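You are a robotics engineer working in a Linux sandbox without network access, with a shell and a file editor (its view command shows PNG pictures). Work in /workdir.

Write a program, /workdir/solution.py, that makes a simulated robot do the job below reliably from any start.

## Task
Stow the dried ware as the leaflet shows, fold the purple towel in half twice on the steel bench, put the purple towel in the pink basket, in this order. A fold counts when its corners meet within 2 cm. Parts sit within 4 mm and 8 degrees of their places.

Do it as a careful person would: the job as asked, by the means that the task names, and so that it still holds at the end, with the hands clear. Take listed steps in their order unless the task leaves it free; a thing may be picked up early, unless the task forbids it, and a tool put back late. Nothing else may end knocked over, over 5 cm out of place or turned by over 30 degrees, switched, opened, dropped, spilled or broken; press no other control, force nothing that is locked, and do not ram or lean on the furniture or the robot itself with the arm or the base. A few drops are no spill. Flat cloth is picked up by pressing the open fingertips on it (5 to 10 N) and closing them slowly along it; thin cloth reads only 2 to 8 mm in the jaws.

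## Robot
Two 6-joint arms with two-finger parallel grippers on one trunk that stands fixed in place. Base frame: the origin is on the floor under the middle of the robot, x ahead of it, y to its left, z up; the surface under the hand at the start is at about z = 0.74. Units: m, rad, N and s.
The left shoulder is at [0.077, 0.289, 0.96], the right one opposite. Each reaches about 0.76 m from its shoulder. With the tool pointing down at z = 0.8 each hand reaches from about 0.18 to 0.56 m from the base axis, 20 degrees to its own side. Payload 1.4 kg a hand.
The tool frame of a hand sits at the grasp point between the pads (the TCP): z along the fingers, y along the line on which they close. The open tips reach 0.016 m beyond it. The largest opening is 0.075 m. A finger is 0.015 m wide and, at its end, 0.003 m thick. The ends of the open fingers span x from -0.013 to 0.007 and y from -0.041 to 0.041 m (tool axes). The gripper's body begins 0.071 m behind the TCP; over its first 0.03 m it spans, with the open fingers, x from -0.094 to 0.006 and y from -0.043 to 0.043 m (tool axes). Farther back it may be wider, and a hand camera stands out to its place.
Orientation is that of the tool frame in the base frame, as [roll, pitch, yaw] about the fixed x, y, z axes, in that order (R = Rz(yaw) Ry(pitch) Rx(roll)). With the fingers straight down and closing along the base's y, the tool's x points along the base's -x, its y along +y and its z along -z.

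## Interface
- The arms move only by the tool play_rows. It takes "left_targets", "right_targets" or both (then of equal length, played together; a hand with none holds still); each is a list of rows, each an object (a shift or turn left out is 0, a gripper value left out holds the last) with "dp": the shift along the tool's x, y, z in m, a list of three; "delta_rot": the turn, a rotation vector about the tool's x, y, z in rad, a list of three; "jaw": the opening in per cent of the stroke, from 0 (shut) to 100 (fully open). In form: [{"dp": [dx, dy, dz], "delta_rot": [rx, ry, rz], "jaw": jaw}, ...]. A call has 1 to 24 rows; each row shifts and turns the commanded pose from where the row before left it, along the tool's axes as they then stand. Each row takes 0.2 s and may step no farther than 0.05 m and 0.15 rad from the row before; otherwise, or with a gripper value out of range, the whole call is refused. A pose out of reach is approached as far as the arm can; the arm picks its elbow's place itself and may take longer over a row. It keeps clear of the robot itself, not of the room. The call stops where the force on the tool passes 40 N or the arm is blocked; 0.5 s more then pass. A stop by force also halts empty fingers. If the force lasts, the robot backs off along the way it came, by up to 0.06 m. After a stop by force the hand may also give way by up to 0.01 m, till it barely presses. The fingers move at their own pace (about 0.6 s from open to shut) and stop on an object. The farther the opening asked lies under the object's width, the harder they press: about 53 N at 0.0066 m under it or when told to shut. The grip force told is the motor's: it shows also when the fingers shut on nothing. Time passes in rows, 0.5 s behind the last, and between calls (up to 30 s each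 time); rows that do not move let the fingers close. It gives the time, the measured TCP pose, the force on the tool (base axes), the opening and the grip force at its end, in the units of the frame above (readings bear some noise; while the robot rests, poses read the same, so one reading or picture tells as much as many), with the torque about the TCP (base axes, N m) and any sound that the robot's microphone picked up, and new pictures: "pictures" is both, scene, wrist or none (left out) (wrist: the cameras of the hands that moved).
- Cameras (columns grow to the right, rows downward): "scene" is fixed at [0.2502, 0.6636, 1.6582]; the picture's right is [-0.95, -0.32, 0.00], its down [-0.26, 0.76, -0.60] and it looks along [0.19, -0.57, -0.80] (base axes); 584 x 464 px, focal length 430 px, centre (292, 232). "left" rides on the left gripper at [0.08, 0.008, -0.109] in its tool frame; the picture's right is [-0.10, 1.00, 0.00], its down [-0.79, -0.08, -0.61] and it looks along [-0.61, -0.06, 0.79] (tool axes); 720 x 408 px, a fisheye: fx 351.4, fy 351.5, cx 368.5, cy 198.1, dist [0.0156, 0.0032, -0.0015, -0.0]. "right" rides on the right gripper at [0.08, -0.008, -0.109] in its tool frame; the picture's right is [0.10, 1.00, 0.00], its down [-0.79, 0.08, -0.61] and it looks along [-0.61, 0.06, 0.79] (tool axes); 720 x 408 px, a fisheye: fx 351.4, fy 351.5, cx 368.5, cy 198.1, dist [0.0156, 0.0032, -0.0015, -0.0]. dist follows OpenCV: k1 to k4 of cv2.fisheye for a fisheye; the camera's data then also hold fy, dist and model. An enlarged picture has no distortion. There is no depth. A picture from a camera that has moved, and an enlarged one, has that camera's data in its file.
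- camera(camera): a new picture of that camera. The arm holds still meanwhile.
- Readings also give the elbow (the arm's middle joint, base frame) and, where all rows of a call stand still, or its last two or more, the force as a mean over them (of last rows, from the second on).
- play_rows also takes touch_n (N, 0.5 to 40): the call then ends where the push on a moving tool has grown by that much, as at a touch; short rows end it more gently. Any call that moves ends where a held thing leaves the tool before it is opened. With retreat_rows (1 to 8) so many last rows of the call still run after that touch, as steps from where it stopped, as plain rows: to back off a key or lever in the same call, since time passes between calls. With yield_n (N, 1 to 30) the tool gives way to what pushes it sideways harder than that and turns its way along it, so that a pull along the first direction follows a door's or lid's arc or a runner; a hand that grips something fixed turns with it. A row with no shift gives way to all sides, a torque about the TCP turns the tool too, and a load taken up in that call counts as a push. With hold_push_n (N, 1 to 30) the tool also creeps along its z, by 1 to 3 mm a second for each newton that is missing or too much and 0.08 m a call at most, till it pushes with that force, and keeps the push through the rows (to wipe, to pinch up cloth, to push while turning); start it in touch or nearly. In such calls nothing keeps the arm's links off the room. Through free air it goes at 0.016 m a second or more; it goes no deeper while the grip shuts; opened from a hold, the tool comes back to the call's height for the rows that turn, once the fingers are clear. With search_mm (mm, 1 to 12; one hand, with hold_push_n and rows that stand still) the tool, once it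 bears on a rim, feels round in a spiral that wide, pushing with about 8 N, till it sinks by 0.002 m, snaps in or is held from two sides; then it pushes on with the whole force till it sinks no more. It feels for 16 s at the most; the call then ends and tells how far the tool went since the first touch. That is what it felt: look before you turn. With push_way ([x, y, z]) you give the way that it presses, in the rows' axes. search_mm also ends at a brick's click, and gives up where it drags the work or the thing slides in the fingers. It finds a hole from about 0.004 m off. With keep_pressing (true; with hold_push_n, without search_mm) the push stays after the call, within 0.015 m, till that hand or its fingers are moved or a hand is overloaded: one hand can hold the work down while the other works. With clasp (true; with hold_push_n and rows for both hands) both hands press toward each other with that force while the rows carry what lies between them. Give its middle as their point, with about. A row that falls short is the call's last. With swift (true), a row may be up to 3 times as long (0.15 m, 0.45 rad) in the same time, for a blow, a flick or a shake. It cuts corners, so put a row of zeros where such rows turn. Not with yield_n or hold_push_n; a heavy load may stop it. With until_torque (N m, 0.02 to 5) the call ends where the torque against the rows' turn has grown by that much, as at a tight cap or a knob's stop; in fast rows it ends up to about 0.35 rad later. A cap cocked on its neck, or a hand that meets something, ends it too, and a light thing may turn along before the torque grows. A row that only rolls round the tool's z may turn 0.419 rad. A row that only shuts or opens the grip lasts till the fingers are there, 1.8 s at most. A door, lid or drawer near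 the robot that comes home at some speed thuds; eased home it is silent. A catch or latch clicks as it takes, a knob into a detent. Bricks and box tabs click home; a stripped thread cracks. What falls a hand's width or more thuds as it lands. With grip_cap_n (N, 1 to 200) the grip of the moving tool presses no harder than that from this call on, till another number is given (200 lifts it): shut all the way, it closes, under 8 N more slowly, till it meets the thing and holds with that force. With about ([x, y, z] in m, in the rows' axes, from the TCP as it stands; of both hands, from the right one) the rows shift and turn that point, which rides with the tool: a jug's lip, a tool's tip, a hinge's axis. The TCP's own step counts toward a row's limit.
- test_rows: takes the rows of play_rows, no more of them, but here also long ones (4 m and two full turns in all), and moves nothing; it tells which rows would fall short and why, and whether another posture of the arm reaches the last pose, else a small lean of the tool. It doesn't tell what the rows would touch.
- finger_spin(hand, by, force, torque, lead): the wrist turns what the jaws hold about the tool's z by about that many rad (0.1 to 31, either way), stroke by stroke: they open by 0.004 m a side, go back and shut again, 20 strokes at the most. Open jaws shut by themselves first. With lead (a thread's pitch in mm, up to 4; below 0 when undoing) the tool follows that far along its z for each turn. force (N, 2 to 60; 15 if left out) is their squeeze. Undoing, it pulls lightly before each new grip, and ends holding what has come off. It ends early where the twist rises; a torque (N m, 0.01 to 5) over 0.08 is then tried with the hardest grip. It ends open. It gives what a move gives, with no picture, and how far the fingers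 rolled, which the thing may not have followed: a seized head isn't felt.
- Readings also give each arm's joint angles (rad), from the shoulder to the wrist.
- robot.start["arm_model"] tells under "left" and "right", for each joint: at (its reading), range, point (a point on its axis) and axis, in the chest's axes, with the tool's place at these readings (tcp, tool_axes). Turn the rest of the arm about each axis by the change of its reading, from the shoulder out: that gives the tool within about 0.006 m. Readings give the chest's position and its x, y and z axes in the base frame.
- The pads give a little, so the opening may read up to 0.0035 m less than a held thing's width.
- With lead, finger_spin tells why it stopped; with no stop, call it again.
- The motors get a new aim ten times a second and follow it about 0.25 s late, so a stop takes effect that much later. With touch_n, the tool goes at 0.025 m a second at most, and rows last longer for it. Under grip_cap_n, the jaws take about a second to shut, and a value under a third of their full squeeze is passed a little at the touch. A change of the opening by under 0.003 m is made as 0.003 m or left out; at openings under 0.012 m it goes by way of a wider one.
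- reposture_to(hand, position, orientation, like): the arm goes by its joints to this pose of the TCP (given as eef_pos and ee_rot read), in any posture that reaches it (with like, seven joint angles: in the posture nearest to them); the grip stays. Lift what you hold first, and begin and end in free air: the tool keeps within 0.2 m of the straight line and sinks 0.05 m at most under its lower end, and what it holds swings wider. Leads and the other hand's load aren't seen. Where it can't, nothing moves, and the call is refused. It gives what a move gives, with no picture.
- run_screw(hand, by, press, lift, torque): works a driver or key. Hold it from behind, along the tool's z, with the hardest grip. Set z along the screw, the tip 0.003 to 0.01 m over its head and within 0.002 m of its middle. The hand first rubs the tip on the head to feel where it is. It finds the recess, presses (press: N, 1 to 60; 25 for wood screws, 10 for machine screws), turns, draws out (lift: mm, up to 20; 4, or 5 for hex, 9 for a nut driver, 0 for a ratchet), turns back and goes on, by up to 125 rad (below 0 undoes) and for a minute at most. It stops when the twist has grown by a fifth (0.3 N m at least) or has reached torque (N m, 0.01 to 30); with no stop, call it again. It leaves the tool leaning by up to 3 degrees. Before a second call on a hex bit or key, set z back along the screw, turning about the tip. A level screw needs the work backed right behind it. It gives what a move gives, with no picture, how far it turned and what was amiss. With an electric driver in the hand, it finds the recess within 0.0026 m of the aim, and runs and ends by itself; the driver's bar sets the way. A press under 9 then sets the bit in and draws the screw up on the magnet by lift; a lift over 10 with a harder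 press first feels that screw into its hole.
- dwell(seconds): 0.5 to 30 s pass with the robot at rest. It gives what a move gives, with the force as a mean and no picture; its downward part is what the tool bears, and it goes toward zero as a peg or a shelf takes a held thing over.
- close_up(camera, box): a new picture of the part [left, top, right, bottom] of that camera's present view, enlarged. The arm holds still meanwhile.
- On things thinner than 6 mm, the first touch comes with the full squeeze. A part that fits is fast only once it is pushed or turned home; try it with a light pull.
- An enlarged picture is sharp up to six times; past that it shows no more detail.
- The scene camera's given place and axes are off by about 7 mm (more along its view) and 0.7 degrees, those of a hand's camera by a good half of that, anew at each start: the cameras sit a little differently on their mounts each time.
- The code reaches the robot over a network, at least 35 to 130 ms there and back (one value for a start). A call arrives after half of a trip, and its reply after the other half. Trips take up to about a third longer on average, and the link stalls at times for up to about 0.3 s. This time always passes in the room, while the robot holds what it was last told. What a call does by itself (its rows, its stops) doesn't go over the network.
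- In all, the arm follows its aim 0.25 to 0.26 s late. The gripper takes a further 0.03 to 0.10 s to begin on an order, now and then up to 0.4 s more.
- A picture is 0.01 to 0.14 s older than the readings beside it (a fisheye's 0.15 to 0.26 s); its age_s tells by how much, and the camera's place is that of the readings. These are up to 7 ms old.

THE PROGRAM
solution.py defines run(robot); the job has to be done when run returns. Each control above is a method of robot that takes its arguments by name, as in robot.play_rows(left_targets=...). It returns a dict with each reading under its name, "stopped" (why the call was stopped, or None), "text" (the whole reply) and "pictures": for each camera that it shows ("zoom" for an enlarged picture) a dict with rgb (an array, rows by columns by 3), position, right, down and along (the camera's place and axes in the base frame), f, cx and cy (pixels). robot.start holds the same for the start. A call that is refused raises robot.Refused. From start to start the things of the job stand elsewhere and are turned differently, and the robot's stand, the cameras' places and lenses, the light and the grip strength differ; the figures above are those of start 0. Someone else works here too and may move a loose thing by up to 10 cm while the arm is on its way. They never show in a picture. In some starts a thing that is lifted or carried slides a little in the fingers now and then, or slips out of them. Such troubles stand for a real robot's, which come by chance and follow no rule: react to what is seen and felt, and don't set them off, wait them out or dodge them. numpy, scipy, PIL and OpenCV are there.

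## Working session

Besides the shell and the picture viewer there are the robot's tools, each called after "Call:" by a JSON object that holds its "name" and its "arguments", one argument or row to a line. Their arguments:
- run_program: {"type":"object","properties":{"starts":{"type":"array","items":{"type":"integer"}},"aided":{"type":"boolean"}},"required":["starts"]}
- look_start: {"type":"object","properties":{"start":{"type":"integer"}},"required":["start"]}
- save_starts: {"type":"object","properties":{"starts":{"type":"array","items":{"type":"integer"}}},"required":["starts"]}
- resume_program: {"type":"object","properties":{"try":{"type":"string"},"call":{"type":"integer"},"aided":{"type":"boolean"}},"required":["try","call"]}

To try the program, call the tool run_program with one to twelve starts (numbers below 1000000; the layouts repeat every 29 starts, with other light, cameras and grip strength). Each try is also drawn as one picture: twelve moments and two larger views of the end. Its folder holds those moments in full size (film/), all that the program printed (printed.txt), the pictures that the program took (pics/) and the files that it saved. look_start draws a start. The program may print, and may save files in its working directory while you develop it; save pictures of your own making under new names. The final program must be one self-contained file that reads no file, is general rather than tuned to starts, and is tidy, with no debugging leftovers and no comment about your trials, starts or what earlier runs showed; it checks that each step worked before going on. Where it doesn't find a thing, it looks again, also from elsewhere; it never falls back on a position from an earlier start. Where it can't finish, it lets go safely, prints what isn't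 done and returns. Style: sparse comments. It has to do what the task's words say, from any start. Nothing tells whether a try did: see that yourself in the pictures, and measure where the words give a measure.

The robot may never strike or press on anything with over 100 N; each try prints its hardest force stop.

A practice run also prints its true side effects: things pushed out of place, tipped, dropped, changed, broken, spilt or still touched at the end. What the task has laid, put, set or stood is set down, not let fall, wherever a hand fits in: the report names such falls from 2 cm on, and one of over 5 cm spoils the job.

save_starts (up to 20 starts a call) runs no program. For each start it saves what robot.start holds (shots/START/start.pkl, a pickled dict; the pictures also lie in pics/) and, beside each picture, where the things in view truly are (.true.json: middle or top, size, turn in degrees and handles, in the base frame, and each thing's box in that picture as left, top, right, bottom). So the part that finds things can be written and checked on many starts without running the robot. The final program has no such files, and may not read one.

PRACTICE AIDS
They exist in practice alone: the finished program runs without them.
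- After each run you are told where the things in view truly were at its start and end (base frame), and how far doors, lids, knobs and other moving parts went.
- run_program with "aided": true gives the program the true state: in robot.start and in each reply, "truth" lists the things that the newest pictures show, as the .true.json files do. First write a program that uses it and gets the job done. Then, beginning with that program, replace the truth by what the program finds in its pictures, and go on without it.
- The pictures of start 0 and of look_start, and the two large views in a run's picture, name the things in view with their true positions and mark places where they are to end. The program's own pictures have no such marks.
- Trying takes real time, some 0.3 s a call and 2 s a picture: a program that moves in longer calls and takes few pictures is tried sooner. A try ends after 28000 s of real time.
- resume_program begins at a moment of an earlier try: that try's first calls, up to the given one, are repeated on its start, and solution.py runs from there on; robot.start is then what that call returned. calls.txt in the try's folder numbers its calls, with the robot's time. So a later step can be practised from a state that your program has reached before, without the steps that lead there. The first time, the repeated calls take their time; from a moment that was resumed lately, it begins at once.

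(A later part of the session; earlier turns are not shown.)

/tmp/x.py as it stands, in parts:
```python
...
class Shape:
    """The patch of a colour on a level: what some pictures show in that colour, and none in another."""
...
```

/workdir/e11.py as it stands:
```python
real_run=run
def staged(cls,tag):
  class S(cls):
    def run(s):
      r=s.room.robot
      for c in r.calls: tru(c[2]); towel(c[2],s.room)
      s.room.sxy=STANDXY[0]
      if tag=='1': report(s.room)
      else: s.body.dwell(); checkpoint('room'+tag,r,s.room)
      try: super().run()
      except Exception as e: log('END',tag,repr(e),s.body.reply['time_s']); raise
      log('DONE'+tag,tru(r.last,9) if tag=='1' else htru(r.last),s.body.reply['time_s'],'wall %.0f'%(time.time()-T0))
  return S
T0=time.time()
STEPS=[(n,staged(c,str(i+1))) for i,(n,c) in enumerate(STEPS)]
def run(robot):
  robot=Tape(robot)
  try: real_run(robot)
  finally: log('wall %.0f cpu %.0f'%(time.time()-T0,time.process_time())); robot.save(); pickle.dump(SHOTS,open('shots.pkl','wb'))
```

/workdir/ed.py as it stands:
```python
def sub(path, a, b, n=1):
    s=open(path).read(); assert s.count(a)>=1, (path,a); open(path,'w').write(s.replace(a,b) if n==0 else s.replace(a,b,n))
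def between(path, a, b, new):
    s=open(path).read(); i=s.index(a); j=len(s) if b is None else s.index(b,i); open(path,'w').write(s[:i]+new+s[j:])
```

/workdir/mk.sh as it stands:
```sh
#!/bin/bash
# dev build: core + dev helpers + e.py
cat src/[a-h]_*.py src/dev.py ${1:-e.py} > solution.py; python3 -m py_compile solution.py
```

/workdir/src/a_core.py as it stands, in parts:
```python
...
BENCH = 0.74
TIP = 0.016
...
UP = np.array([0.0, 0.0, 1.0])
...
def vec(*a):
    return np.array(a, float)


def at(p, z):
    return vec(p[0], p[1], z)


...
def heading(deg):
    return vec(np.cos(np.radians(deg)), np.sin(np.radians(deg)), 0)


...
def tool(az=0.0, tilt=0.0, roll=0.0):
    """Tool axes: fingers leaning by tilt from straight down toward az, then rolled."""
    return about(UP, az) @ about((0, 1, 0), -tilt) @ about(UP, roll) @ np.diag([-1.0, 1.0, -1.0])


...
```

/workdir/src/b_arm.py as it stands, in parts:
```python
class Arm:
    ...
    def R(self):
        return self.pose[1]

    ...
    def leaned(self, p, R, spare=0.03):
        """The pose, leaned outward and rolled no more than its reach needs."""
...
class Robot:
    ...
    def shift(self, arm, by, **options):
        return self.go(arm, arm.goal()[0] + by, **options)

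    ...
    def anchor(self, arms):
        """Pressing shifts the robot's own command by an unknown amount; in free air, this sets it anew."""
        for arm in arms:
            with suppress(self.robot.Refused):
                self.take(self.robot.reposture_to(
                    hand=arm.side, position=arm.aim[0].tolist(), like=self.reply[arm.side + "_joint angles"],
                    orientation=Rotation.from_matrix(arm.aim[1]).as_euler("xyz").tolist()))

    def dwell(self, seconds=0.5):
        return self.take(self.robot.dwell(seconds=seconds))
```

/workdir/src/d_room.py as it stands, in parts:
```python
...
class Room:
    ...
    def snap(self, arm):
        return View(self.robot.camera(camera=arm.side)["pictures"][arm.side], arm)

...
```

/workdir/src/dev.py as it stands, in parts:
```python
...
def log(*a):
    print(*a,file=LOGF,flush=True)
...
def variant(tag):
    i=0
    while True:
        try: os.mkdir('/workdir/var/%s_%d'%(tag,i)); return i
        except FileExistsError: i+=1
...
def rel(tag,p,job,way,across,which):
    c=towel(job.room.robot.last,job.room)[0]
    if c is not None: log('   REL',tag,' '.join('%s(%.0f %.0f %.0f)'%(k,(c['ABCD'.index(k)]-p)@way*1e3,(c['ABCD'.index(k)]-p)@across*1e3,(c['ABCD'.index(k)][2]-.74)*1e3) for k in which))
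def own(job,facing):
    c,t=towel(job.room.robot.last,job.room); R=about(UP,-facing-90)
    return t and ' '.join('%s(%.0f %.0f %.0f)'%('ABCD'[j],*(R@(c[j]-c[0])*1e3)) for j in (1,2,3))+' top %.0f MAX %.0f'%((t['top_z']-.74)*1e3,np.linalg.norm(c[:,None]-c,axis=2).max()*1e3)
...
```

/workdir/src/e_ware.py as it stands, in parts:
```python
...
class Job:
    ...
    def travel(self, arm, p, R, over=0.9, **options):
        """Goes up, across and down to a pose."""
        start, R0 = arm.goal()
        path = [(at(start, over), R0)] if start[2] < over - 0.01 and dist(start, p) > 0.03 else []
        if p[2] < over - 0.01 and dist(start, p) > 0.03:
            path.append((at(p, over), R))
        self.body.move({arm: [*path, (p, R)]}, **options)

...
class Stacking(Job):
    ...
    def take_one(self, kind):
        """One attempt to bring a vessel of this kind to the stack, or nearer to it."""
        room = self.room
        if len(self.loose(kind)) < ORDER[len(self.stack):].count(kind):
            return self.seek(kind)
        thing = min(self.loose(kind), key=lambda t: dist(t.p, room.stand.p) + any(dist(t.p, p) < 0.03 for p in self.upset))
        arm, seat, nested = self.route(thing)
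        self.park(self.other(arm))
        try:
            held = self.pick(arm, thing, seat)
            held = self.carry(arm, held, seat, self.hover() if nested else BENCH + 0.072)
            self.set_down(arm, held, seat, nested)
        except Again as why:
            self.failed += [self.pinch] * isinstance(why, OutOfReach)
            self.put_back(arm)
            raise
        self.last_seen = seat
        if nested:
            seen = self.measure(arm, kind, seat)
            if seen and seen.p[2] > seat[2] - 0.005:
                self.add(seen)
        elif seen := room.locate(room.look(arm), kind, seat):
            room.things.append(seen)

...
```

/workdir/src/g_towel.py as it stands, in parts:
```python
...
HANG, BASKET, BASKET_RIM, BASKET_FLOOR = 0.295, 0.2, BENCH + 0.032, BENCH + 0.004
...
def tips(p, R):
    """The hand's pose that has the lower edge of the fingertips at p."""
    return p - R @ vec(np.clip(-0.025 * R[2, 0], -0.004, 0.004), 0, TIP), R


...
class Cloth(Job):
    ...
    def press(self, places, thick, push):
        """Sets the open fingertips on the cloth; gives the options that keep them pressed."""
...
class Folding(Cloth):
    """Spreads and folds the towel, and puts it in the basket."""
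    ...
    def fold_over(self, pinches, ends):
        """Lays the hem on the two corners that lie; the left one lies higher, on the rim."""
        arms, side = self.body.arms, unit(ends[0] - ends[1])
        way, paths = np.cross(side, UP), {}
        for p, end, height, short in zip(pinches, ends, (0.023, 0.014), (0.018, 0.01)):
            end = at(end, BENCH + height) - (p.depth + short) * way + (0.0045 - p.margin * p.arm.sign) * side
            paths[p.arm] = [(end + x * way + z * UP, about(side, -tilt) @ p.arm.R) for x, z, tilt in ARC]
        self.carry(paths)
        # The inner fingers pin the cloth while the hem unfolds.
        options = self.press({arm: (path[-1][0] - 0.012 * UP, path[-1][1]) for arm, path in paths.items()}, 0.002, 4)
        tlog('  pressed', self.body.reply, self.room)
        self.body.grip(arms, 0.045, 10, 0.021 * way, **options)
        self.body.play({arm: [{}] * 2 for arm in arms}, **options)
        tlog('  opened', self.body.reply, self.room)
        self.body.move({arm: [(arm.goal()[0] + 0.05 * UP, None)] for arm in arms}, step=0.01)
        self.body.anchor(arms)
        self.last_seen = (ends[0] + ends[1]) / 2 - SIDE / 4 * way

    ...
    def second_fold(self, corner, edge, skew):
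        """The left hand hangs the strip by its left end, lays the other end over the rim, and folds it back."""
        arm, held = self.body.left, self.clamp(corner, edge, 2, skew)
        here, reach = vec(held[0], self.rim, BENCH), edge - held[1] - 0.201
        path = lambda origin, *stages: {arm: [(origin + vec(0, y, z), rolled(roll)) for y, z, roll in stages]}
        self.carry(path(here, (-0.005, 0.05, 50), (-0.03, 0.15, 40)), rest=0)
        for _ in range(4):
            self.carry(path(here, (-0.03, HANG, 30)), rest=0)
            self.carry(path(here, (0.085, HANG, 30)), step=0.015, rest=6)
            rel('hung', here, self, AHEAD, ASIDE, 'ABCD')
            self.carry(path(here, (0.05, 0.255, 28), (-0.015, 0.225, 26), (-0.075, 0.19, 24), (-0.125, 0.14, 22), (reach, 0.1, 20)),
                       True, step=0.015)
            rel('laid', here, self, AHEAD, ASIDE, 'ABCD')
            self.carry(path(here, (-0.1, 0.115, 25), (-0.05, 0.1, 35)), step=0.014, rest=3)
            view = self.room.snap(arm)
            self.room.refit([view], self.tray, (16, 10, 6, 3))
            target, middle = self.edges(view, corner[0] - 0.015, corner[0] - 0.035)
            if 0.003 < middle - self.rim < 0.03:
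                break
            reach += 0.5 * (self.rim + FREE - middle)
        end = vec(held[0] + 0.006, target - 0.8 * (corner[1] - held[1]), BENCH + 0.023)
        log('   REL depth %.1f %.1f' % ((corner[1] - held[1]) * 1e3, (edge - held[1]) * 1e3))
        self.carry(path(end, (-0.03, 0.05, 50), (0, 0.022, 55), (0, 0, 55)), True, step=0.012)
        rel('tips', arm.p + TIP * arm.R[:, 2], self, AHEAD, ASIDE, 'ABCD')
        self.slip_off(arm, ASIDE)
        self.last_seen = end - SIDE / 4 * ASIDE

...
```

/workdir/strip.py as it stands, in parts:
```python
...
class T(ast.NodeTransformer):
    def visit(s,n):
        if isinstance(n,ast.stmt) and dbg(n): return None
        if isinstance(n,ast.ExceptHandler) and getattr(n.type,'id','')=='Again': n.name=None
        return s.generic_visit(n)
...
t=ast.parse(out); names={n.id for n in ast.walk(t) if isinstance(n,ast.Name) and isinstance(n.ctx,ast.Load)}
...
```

Call:
{"name": "run_program", "arguments": {
  "starts": [154,155]
}}

```text
start 154: the program ran to its end; ended at 879 s after 520 calls; force stops 0; side effects: none; picture: runs/086_start154/film.png
truly, at the start (base frame, m): ware stand middle [0.645, -0.131, 0.881], turned -90.0 degrees; large nesting basin middle [0.472, -0.582, 0.773], turned -90.0 degrees; small nesting basin middle [0.315, -0.445, 0.77], turned -90.0 degrees; blue-rimmed rice bowl middle [0.4, 0.26, 0.771], turned -90.0 degrees; blue-rimmed rice bowl middle [0.289, 0.361, 0.771], turned -90.0 degrees; blue-rimmed rice bowl middle [0.289, 0.159, 0.771], turned -90.0 degrees; blue-rimmed rice bowl middle [0.511, 0.361, 0.771], turned -90.0 degrees; blue-rimmed rice bowl middle [0.511, 0.159, 0.771], turned -90.0 degrees; blue-rimmed rice bowl middle [0.29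, -0.618, 0.771], turned -90.0 degrees; short ladle middle [0.629, -0.52, 0.753], turned -90.0 degrees; short ladle middle [0.685, -0.56, 0.753], turned 90.0 degrees; short ladle middle [0.741, -0.52, 0.753], turned -90.0 degrees; purple towel middle [0.362, -0.138, 0.755], its own corners [[0.415, -0.178, 0.741], [0.387, -0.082, 0.741], [0.278, -0.046, 0.742], [0.32, -0.294, 0.745]], 45% lying open; steel bench top [0.62, -0.33, 0.74], turned -90.0 degrees; ware basket top [0.671, 0.234, 0.744], turned -90.0 degrees; blue draining tray middle [0.4, -0.52, 0.745], turned -90.0 degrees
truly, at the end (base frame, m): ware stand middle [0.645, -0.13, 0.881], turned -90.0 degrees; large nesting basin middle [0.644, -0.006, 0.777], turned 2.0 degrees; small nesting basin middle [0.644, -0.006, 0.778], turned 26.0 degrees; blue-rimmed rice bowl middle [0.645, -0.006, 0.792], turned -113.0 degrees; blue-rimmed rice bowl middle [0.645, -0.006, 0.82], turned 157.0 degrees; blue-rimmed rice bowl middle [0.645, -0.006, 0.811], turned 157.0 degrees; blue-rimmed rice bowl middle [0.645, -0.006, 0.801], turned -113.0 degrees; blue-rimmed rice bowl middle [0.645, -0.006, 0.782], turned -23.0 degrees; blue-rimmed rice bowl middle [0.645, -0.006, 0.83], turned 0.0 degrees; short ladle middle [0.684, -0.143, 0.895], turned 7.0 degrees; short ladle middle [0.685, -0.223, 0.895], turned 3.0 degrees; short ladle middle [0.684, -0.303, 0.895], turned 3.0 degrees; purple towel middle [0.678, 0.239, 0.755], its own corners [[0.604, 0.297, 0.747], [0.617, 0.301, 0.751], [0.621, 0.305, 0.756], [0.615, 0.298, 0.745]], 25% lying open; steel bench top [0.62, -0.33, 0.74], turned -90.0 degrees; ware basket top [0.671, 0.234, 0.744], turned -90.0 degrees; blue draining tray middle [0.4, 0.258, 0.745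], turned -90.0 degrees
Done: the ware is stowed, and the towel lies folded in the basket.

start 155: the program crashed; ended at 292 s after 180 calls; force stops 0; side effects: none; picture: runs/086_start155/film.png
truly, at the start (base frame, m): ware stand middle [0.595, -0.181, 0.881], turned -90.0 degrees; large nesting basin middle [0.422, -0.632, 0.773], turned -90.0 degrees; small nesting basin middle [0.265, -0.495, 0.77], turned -90.0 degrees; blue-rimmed rice bowl middle [0.35, 0.21, 0.771], turned -90.0 degrees; blue-rimmed rice bowl middle [0.239, 0.311, 0.771], turned -90.0 degrees; blue-rimmed rice bowl middle [0.239, 0.109, 0.771], turned -90.0 degrees; blue-rimmed rice bowl middle [0.461, 0.311, 0.771], turned -90.0 degrees; blue-rimmed rice bowl middle [0.461, 0.109, 0.771], turned -90.0 degrees; blue-rimmed rice bowl middle [0.24, -0.668, 0.771], turned -90.0 degrees; short ladle middle [0.579, -0.57, 0.753], turned -90.0 degrees; short ladle middle [0.635, -0.61, 0.753], turned 90.0 degrees; short ladle middle [0.691, -0.57, 0.753], turned -90.0 degrees; purple towel middle [0.312, -0.188, 0.755], its own corners [[0.365, -0.228, 0.741], [0.337, -0.132, 0.741], [0.228, -0.096, 0.742], [0.27, -0.344, 0.745]], 45% lying open; steel bench top [0.57, -0.38, 0.74], turned -90.0 degrees; ware basket top [0.621, 0.184, 0.744], turned -90.0 degrees; blue draining tray middle [0.35, -0.57, 0.745], turned -90.0 degrees
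truly, at the end (base frame, m): ware stand middle [0.595, -0.18, 0.881], turned -90.0 degrees; large nesting basin middle [0.595, -0.056, 0.777], turned 4.0 degrees; small nesting basin middle [0.595, -0.057, 0.778], turned 29.0 degrees; blue-rimmed rice bowl middle [0.595, -0.057, 0.792], turned 0.0 degrees; blue-rimmed rice bowl middle [0.239, 0.311, 0.771], turned -90.0 degrees; blue-rimmed rice bowl middle [0.239, 0.109, 0.771], turned -90.0 degrees; blue-rimmed rice bowl middle [0.422, 0.298, 0.771], turned -87.0 degrees; blue-rimmed rice bowl middle [0.595, -0.057, 0.782], turned -23.0 degrees; blue-rimmed rice bowl middle [0.24, -0.668, 0.771], turned -90.0 degrees; short ladle middle [0.579, -0.57, 0.753], turned -90.0 degrees; short ladle middle [0.635, -0.61, 0.753], turned 90.0 degrees; short ladle middle [0.691, -0.57, 0.753], turned -90.0 degrees; purple towel middle [0.312, -0.188, 0.755], its own corners [[0.365, -0.228, 0.741], [0.337, -0.132, 0.741], [0.228, -0.096, 0.742], [0.27, -0.344, 0.745]], 45% lying open; steel bench top [0.57, -0.38, 0.74], turned -90.0 degrees; ware basket top [0.621, 0.184, 0.744], turned -90.0 degrees; blue draining tray middle [0.35, 0.21, 0.745], turned -90.0 degrees
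Traceback (most recent call last):
  File "solution.py", line 1454, in take_one
    held = self.carry(arm, held, seat, self.hover() if nested else BENCH + 0.072)
  File "solution.py", line 1313, in carry
    self.body.move({arm: [first, middle, before, last]}, step=0.03, angle=0.1, rest=3)
    ~~~~~~~~~~~~~~^^^^^^^^^^^^^^^^^^^^^^^^^^^^^^^^^^^^^^^^^^^^^^^^^^^^^^^^^^^^^^^^^^^^
  File "solution.py", line 352, in move
    return self.play(rows, **options)
           ~~~~~~~~~^^^^^^^^^^^^^^^^^
  File "solution.py", line 323, in play
    raise (OutOfReach if "reach" in stopped else Again)(stopped)
<run_path>.Again: stopped in row 4 (left hand): the held thing left the tool; the commanded pose is now the measured one

During handling of the above exception, another exception occurred:

Traceback (most recent call last):
  File "solution.py", line 2402, in run
    steps[0][1](room).run()
    ~~~~~~~~~~~~~~~~~~~~~^^
  File "solution.py", line 1489, in run
    self.take_one(kind)
    ~~~~~~~~~~~~~^^^^^^
  File "solution.py", line 1457, in take_one
    self.failed += [self.pinch] * isinstance(why, OutOfReach)
                                             ^^^
NameError: name 'why' is not defined
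```

```bash
cd /workdir && cat > /tmp/p3.py <<'EOF'
import sys; sys.path.insert(0,'/workdir')
from ed import *
f='src/e_ware.py'
sub(f,"""        except Again as why:
            self.failed += [self.pinch] * isinstance(why, OutOfReach)
""","""        except Again as trouble:
            self.failed += [self.pinch] * isinstance(trouble, OutOfReach)
""")
f='strip.py'
sub(f,"if isinstance(n,ast.ExceptHandler) and getattr(n.type,'id','')=='Again': n.name=None","if isinstance(n,ast.ExceptHandler) and getattr(n.type,'id','')=='Again' and n.name=='why': n.name=None")
open(f,'a').write('''import symtable
top=symtable.symtable(out,'s','exec'); G={s.get_name() for s in top.get_symbols() if s.is_assigned() or s.is_imported() or s.is_namespace()}|set(dir(builtins))
def walk(t):
    for s in t.get_symbols():
        if s.is_global() and s.is_referenced() and s.get_name() not in G: print('UNDEFINED',t.get_name(),s.get_name())
        if t.get_type()=='function' and s.is_local() and not s.is_referenced() and not s.is_free() and not s.get_name().startswith(('_','.')) and s.get_name()!='self' and not any(s.get_name() in [x.get_name() for x in c.get_symbols()] for c in t.get_children()): print('unused local',t.get_name(),s.get_name())
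    for c in t.get_children(): walk(c)
walk(top)
''')
EOF
python3 /tmp/p3.py && python3 strip.py && grep -n "why\|trouble" solution.py
```

```text
undefined set() unused set() 2409 lines, longest 140
unused local play i
unused local aims i
unused local move jaw
unused local grip gap
unused local grip rows
unused local grip by
unused local oblong z
unused local oblong sense
unused local oblong tube
unused local oblong step
unused local tints grey
unused local mask hull
unused local fit count
unused local hand_points gap
unused local hand_points finger
unused local all_of kind
unused local refit reach
unused local agreement thing
unused local survey swing
unused local survey tilt
unused local survey roll
unused local survey distance
unused local seek stand
unused local cup_plan arm
unused local cup_plan cost
unused local swing held
unused local swing first
unused local swing last
unused local __init__ length
unused local sighted p
unused local press thick
unused local let_go sweep
unused local lay_half aside
unused local edges shape
unused local lambda origin
unused local stow held
316:            except self.robot.Refused as why:
317:                stopped = f"refused: {why}"
1456:        except Again as trouble:
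1457:            self.failed += [self.pinch] * isinstance(trouble, OutOfReach)
2405:    except (GiveUp, Again) as why:
2406:        print(f"Stopped, because {why}. Not done: {'; '.join(name for name, _ in steps)}.")
```

View /workdir/runs/086_start154/film.png

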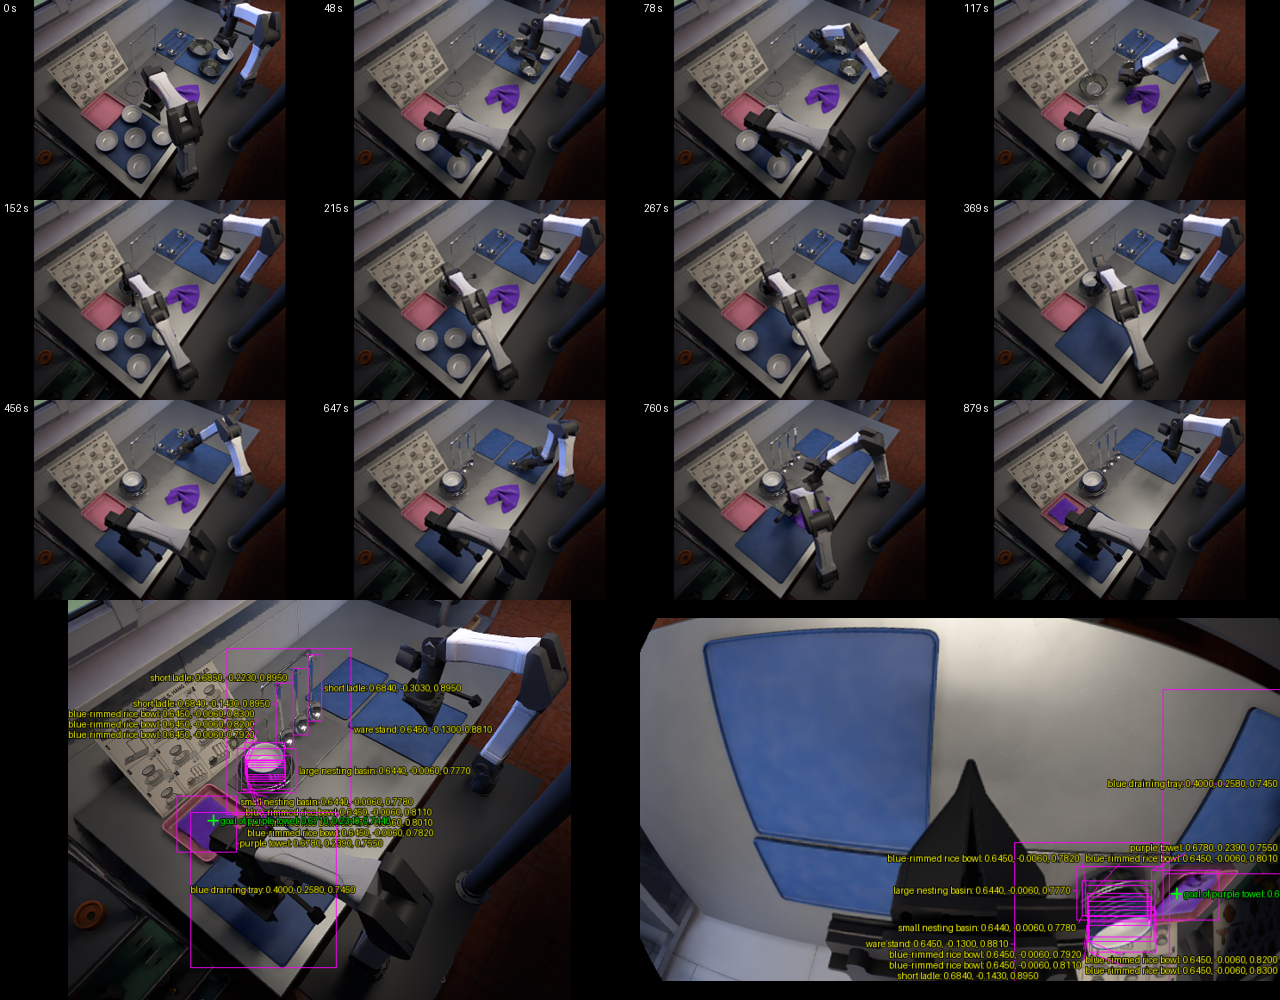

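```bash
cd /workdir && sed -i "s/^        if t.get_type()=='function' and s.is_local.*$//" strip.py && for n in 083 084 085; do for d in runs/${n}_*; do echo -n "${d:5:3} ${d:14}: "; grep -E "GAPS|CYC (bef|aft)" $d/log.txt | sed -e 's/^ *//' -e 's/GAPS //' -e 's/CYC //' -e 's/ top [0-9]*//' | grep -E "^(before|after|AD.*BC|AD\(|BC\()" | tr '\n' ';' | cut -c1-260; echo; done; done
```

```text
083 130: 
083 131: 
083 132: 
083 133: AD(-6 1 12) BC(-1 -5 17);before B(-10 6 2) C(-8 0 12) D(-1 -4 -5) MAX 19;after  B(-5 -1 3) C(-1 -6 7) D(1 -5 -3) MAX 10;

083 134: AD(5 4 10) BC(-4 -2 13);before B(-14 1 4) C(-14 -4 9) D(-6 -5 -5) MAX 17;after  B(-9 -4 7) C(-7 -8 14) D(-4 -6 -2) MAX 18;

083 135: AD(0 3 11) BC(-8 2 14);before B(-12 -1 4) C(-16 -3 14) D(0 -14 -5) MAX 27;after  B(-5 -5 6) C(-4 -6 13) D(4 -12 -4) MAX 20;

083 136: AD(3 -38 6);AD(17 -2 -4) BC(2 -13 -16);AD(16 -3 -2) BC(3 -13 -16);before B(19 -25 -26) C(21 -10 -14) D(5 3 -2) MAX 41;after  B(28 -52 -8) C(18 -14 -8) D(3 2 -3) MAX 60;

083 137: AD(6 2 9) BC(-1 0 12);AD(6 2 8) BC(-1 1 13);before B(-7 4 7) C(-1 0 14) D(1 -5 -4) MAX 19;after  B(-3 1 6) C(2 -1 10) D(2 -6 -3) MAX 14;

083 138: AD(-1 0 9) BC(-4 1 7);AD(0 0 9) BC(-3 1 10);before B(-6 5 4) C(-7 4 12) D(3 -13 -5) MAX 26;after  B(-1 5 3) C(-2 5 10) D(3 -39 0) MAX 45;

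083 139: AD(0 -1 8) BC(-2 -4 11);before B(-11 6 5) C(-10 3 12) D(2 -5 -5) MAX 22;after  B(-7 4 5) C(-5 2 9) D(5 -6 -2) MAX 17;

083 140: 
083 141: 
084 116: 
084 117: 
084 118: 
084 120: 
084 121: 
084 124: 
084 125: 
084 134: 
084 136: 
084 137: 
085 142: AD(-2 -3 7) BC(2 1 4);AD(-2 -3 7) BC(4 -1 6);before B(-2 4 5) C(4 -3 9) D(3 -4 -5) MAX 14;after  B(3 -2 3) C(10 -11 5) D(3 -5 -4) MAX 16;

085 143: 
085 144: AD(0 0 10) BC(0 1 7);AD(0 0 10) BC(1 -1 9);before B(-4 3 5) C(0 1 9) D(-2 -6 -6) MAX 17;after  B(-1 1 5) C(3 -1 9) D(1 -7 -3) MAX 14;

085 145: AD(-1 1 9) BC(-4 -4 20);before B(-1 0 3) C(1 -6 12) D(1 -10 -4) MAX 16;after  B(2 -2 2) C(6 -6 9) D(2 -9 -3) MAX 13;

085 146: AD(8 -2 6) BC(9 0 10);before B(-6 2 5) C(4 -4 9) D(3 -6 -5) MAX 16;after  B(-2 1 4) C(7 -6 6) D(1 -5 -4) MAX 12;

085 147: AD(1 5 11) BC(-6 -6 14);AD(1 4 9) BC(-5 -3 15);before B(4 -1 4) C(5 -8 15) D(2 -10 -6) MAX 21;after  B(6 0 1) C(12 -2 14) D(3 -10 -4) MAX 22;

085 148: AD(4 5 9) BC(-5 2 12);before B(-1 -3 3) C(-2 -5 12) D(4 -15 -4) MAX 20;after  B(1 -8 7) C(0 -9 13) D(3 -14 -1) MAX 16;

085 149: AD(-4 0 8) BC(0 -3 6);AD(-4 1 8) BC(0 -4 13);before B(4 2 4) C(6 -4 12) D(0 -11 -4) MAX 18;after  B(5 -1 3) C(7 -6 8) D(3 -11 -3) MAX 13;

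085 150: AD(3 3 9) BC(-7 4 13);before B(-6 -3 3) C(-7 -6 8) D(-10 -12 -5) MAX 16;after  B(0 -6 5) C(0 -8 14) D(-8 -13 1) MAX 16;

085 151: AD(-2 2 9) BC(-4 1 9);before B(7 -1 2) C(9 -4 6) D(-2 -6 -5) MAX 16;after  B(10 -1 0) C(14 -3 4) D(0 -8 -3) MAX 16;

085 152: 
085 153: AD(1 5 10) BC(-8 2 11);before B(1 0 3) C(-2 -2 11) D(2 -13 -5) MAX 20;after  B(4 -0 2) C(5 -3 8) D(2 -11 -3) MAX 14;
```

```bash
cd /workdir && cat > /tmp/p4.py <<'EOF'
import sys; sys.path.insert(0,'/workdir')
from ed import *
f='src/g_towel.py'
sub(f,"(0.0045 - p.margin * p.arm.sign) * side","(0.003 - p.margin * p.arm.sign) * side")
sub(f,"end = vec(held[0] + 0.006, target - 0.8 * (corner[1] - held[1]), BENCH + 0.023)","end = vec(held[0] + 0.003, target + 0.001 - 0.8 * (corner[1] - held[1]), BENCH + 0.023)")
EOF
python3 /tmp/p4.py && cp e11.py e13.py && cat >> e13.py <<'EOF'
real_check=Folding.check_basket
def patted(self):
    real_check(self)
    arm=self.body.left; facing=self.facing; way=heading(facing); left=np.cross(UP,way); o=self.final.outline
    corner=at(o[np.argmax(o@(left-way))],BASKET_FLOOR)
    rel('corner',corner,self,way,left,'ABCD')
    for inset,push in ((0.012,4),(0.022,6)):
        p=corner+inset*(way-left); R=arm.leaned(*tips(p+.05*UP,tool(facing,15)),.08)[1]
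        self.travel(arm,*tips(p+.06*UP,R),.85,jaw=0.012,rest=1)
        self.press({arm:(p,R)},0.012,push)
        log('CYC on    ',own(self,facing),((arm.p+TIP*arm.R[:,2]-p)*1e3).round(1))
        self.body.shift(arm,.06*UP,step=.015); self.body.anchor([arm]); self.body.dwell(); self.room.snap(arm)
        log('CYC aft pat',own(self,facing))
Folding.check_basket=patted
real_find=Folding.find_basket
def fb(self):
    r=real_find(self); self.facing=r[1]
    with suppress(Again): self.final=Shape(r[2],r[0],z=BENCH+.02)
    return r
Folding.find_basket=fb
EOF
./mk.sh e13.py && grep -n "def leaned" -A14 src/a_core.py src/b_arm.py | head -30; grep -n "def dwell" -A4 src/b_arm.py
```

```text
src/b_arm.py:83:    def leaned(self, p, R, spare=0.03):
src/b_arm.py-84-        """The pose, leaned outward and rolled no more than its reach needs."""
src/b_arm.py-85-        axis = np.cross(heading(self.azimuth(p)), UP)
src/b_arm.py-86-        for lean, roll in self.GIVE:
src/b_arm.py-87-            axes = about(axis, lean) @ R @ about(UP, roll)
src/b_arm.py-88-            if self.spare(p, axes) > spare:
src/b_arm.py-89-                return p, axes
src/b_arm.py-90-        raise OutOfReach(f"the {self.side} hand cannot reach {np.round(p, 3)}")
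src/b_arm.py-91-
src/b_arm.py-92-    def midway(self, a, b):
src/b_arm.py-93-        """The pose halfway between two, turned the way round that the wrist can go."""
src/b_arm.py-94-        return (a[0] + b[0]) / 2, self.true_pose((self.solve(*a)[0] + self.solve(*b)[0]) / 2)[1]
src/b_arm.py-95-
src/b_arm.py-96-    def row_to(self, aim, jaw=None):
src/b_arm.py-97-        (p0, R0), (p1, R1) = self.aim, aim
200:    def dwell(self, seconds=0.5):
201-        return self.take(self.robot.dwell(seconds=seconds))
```

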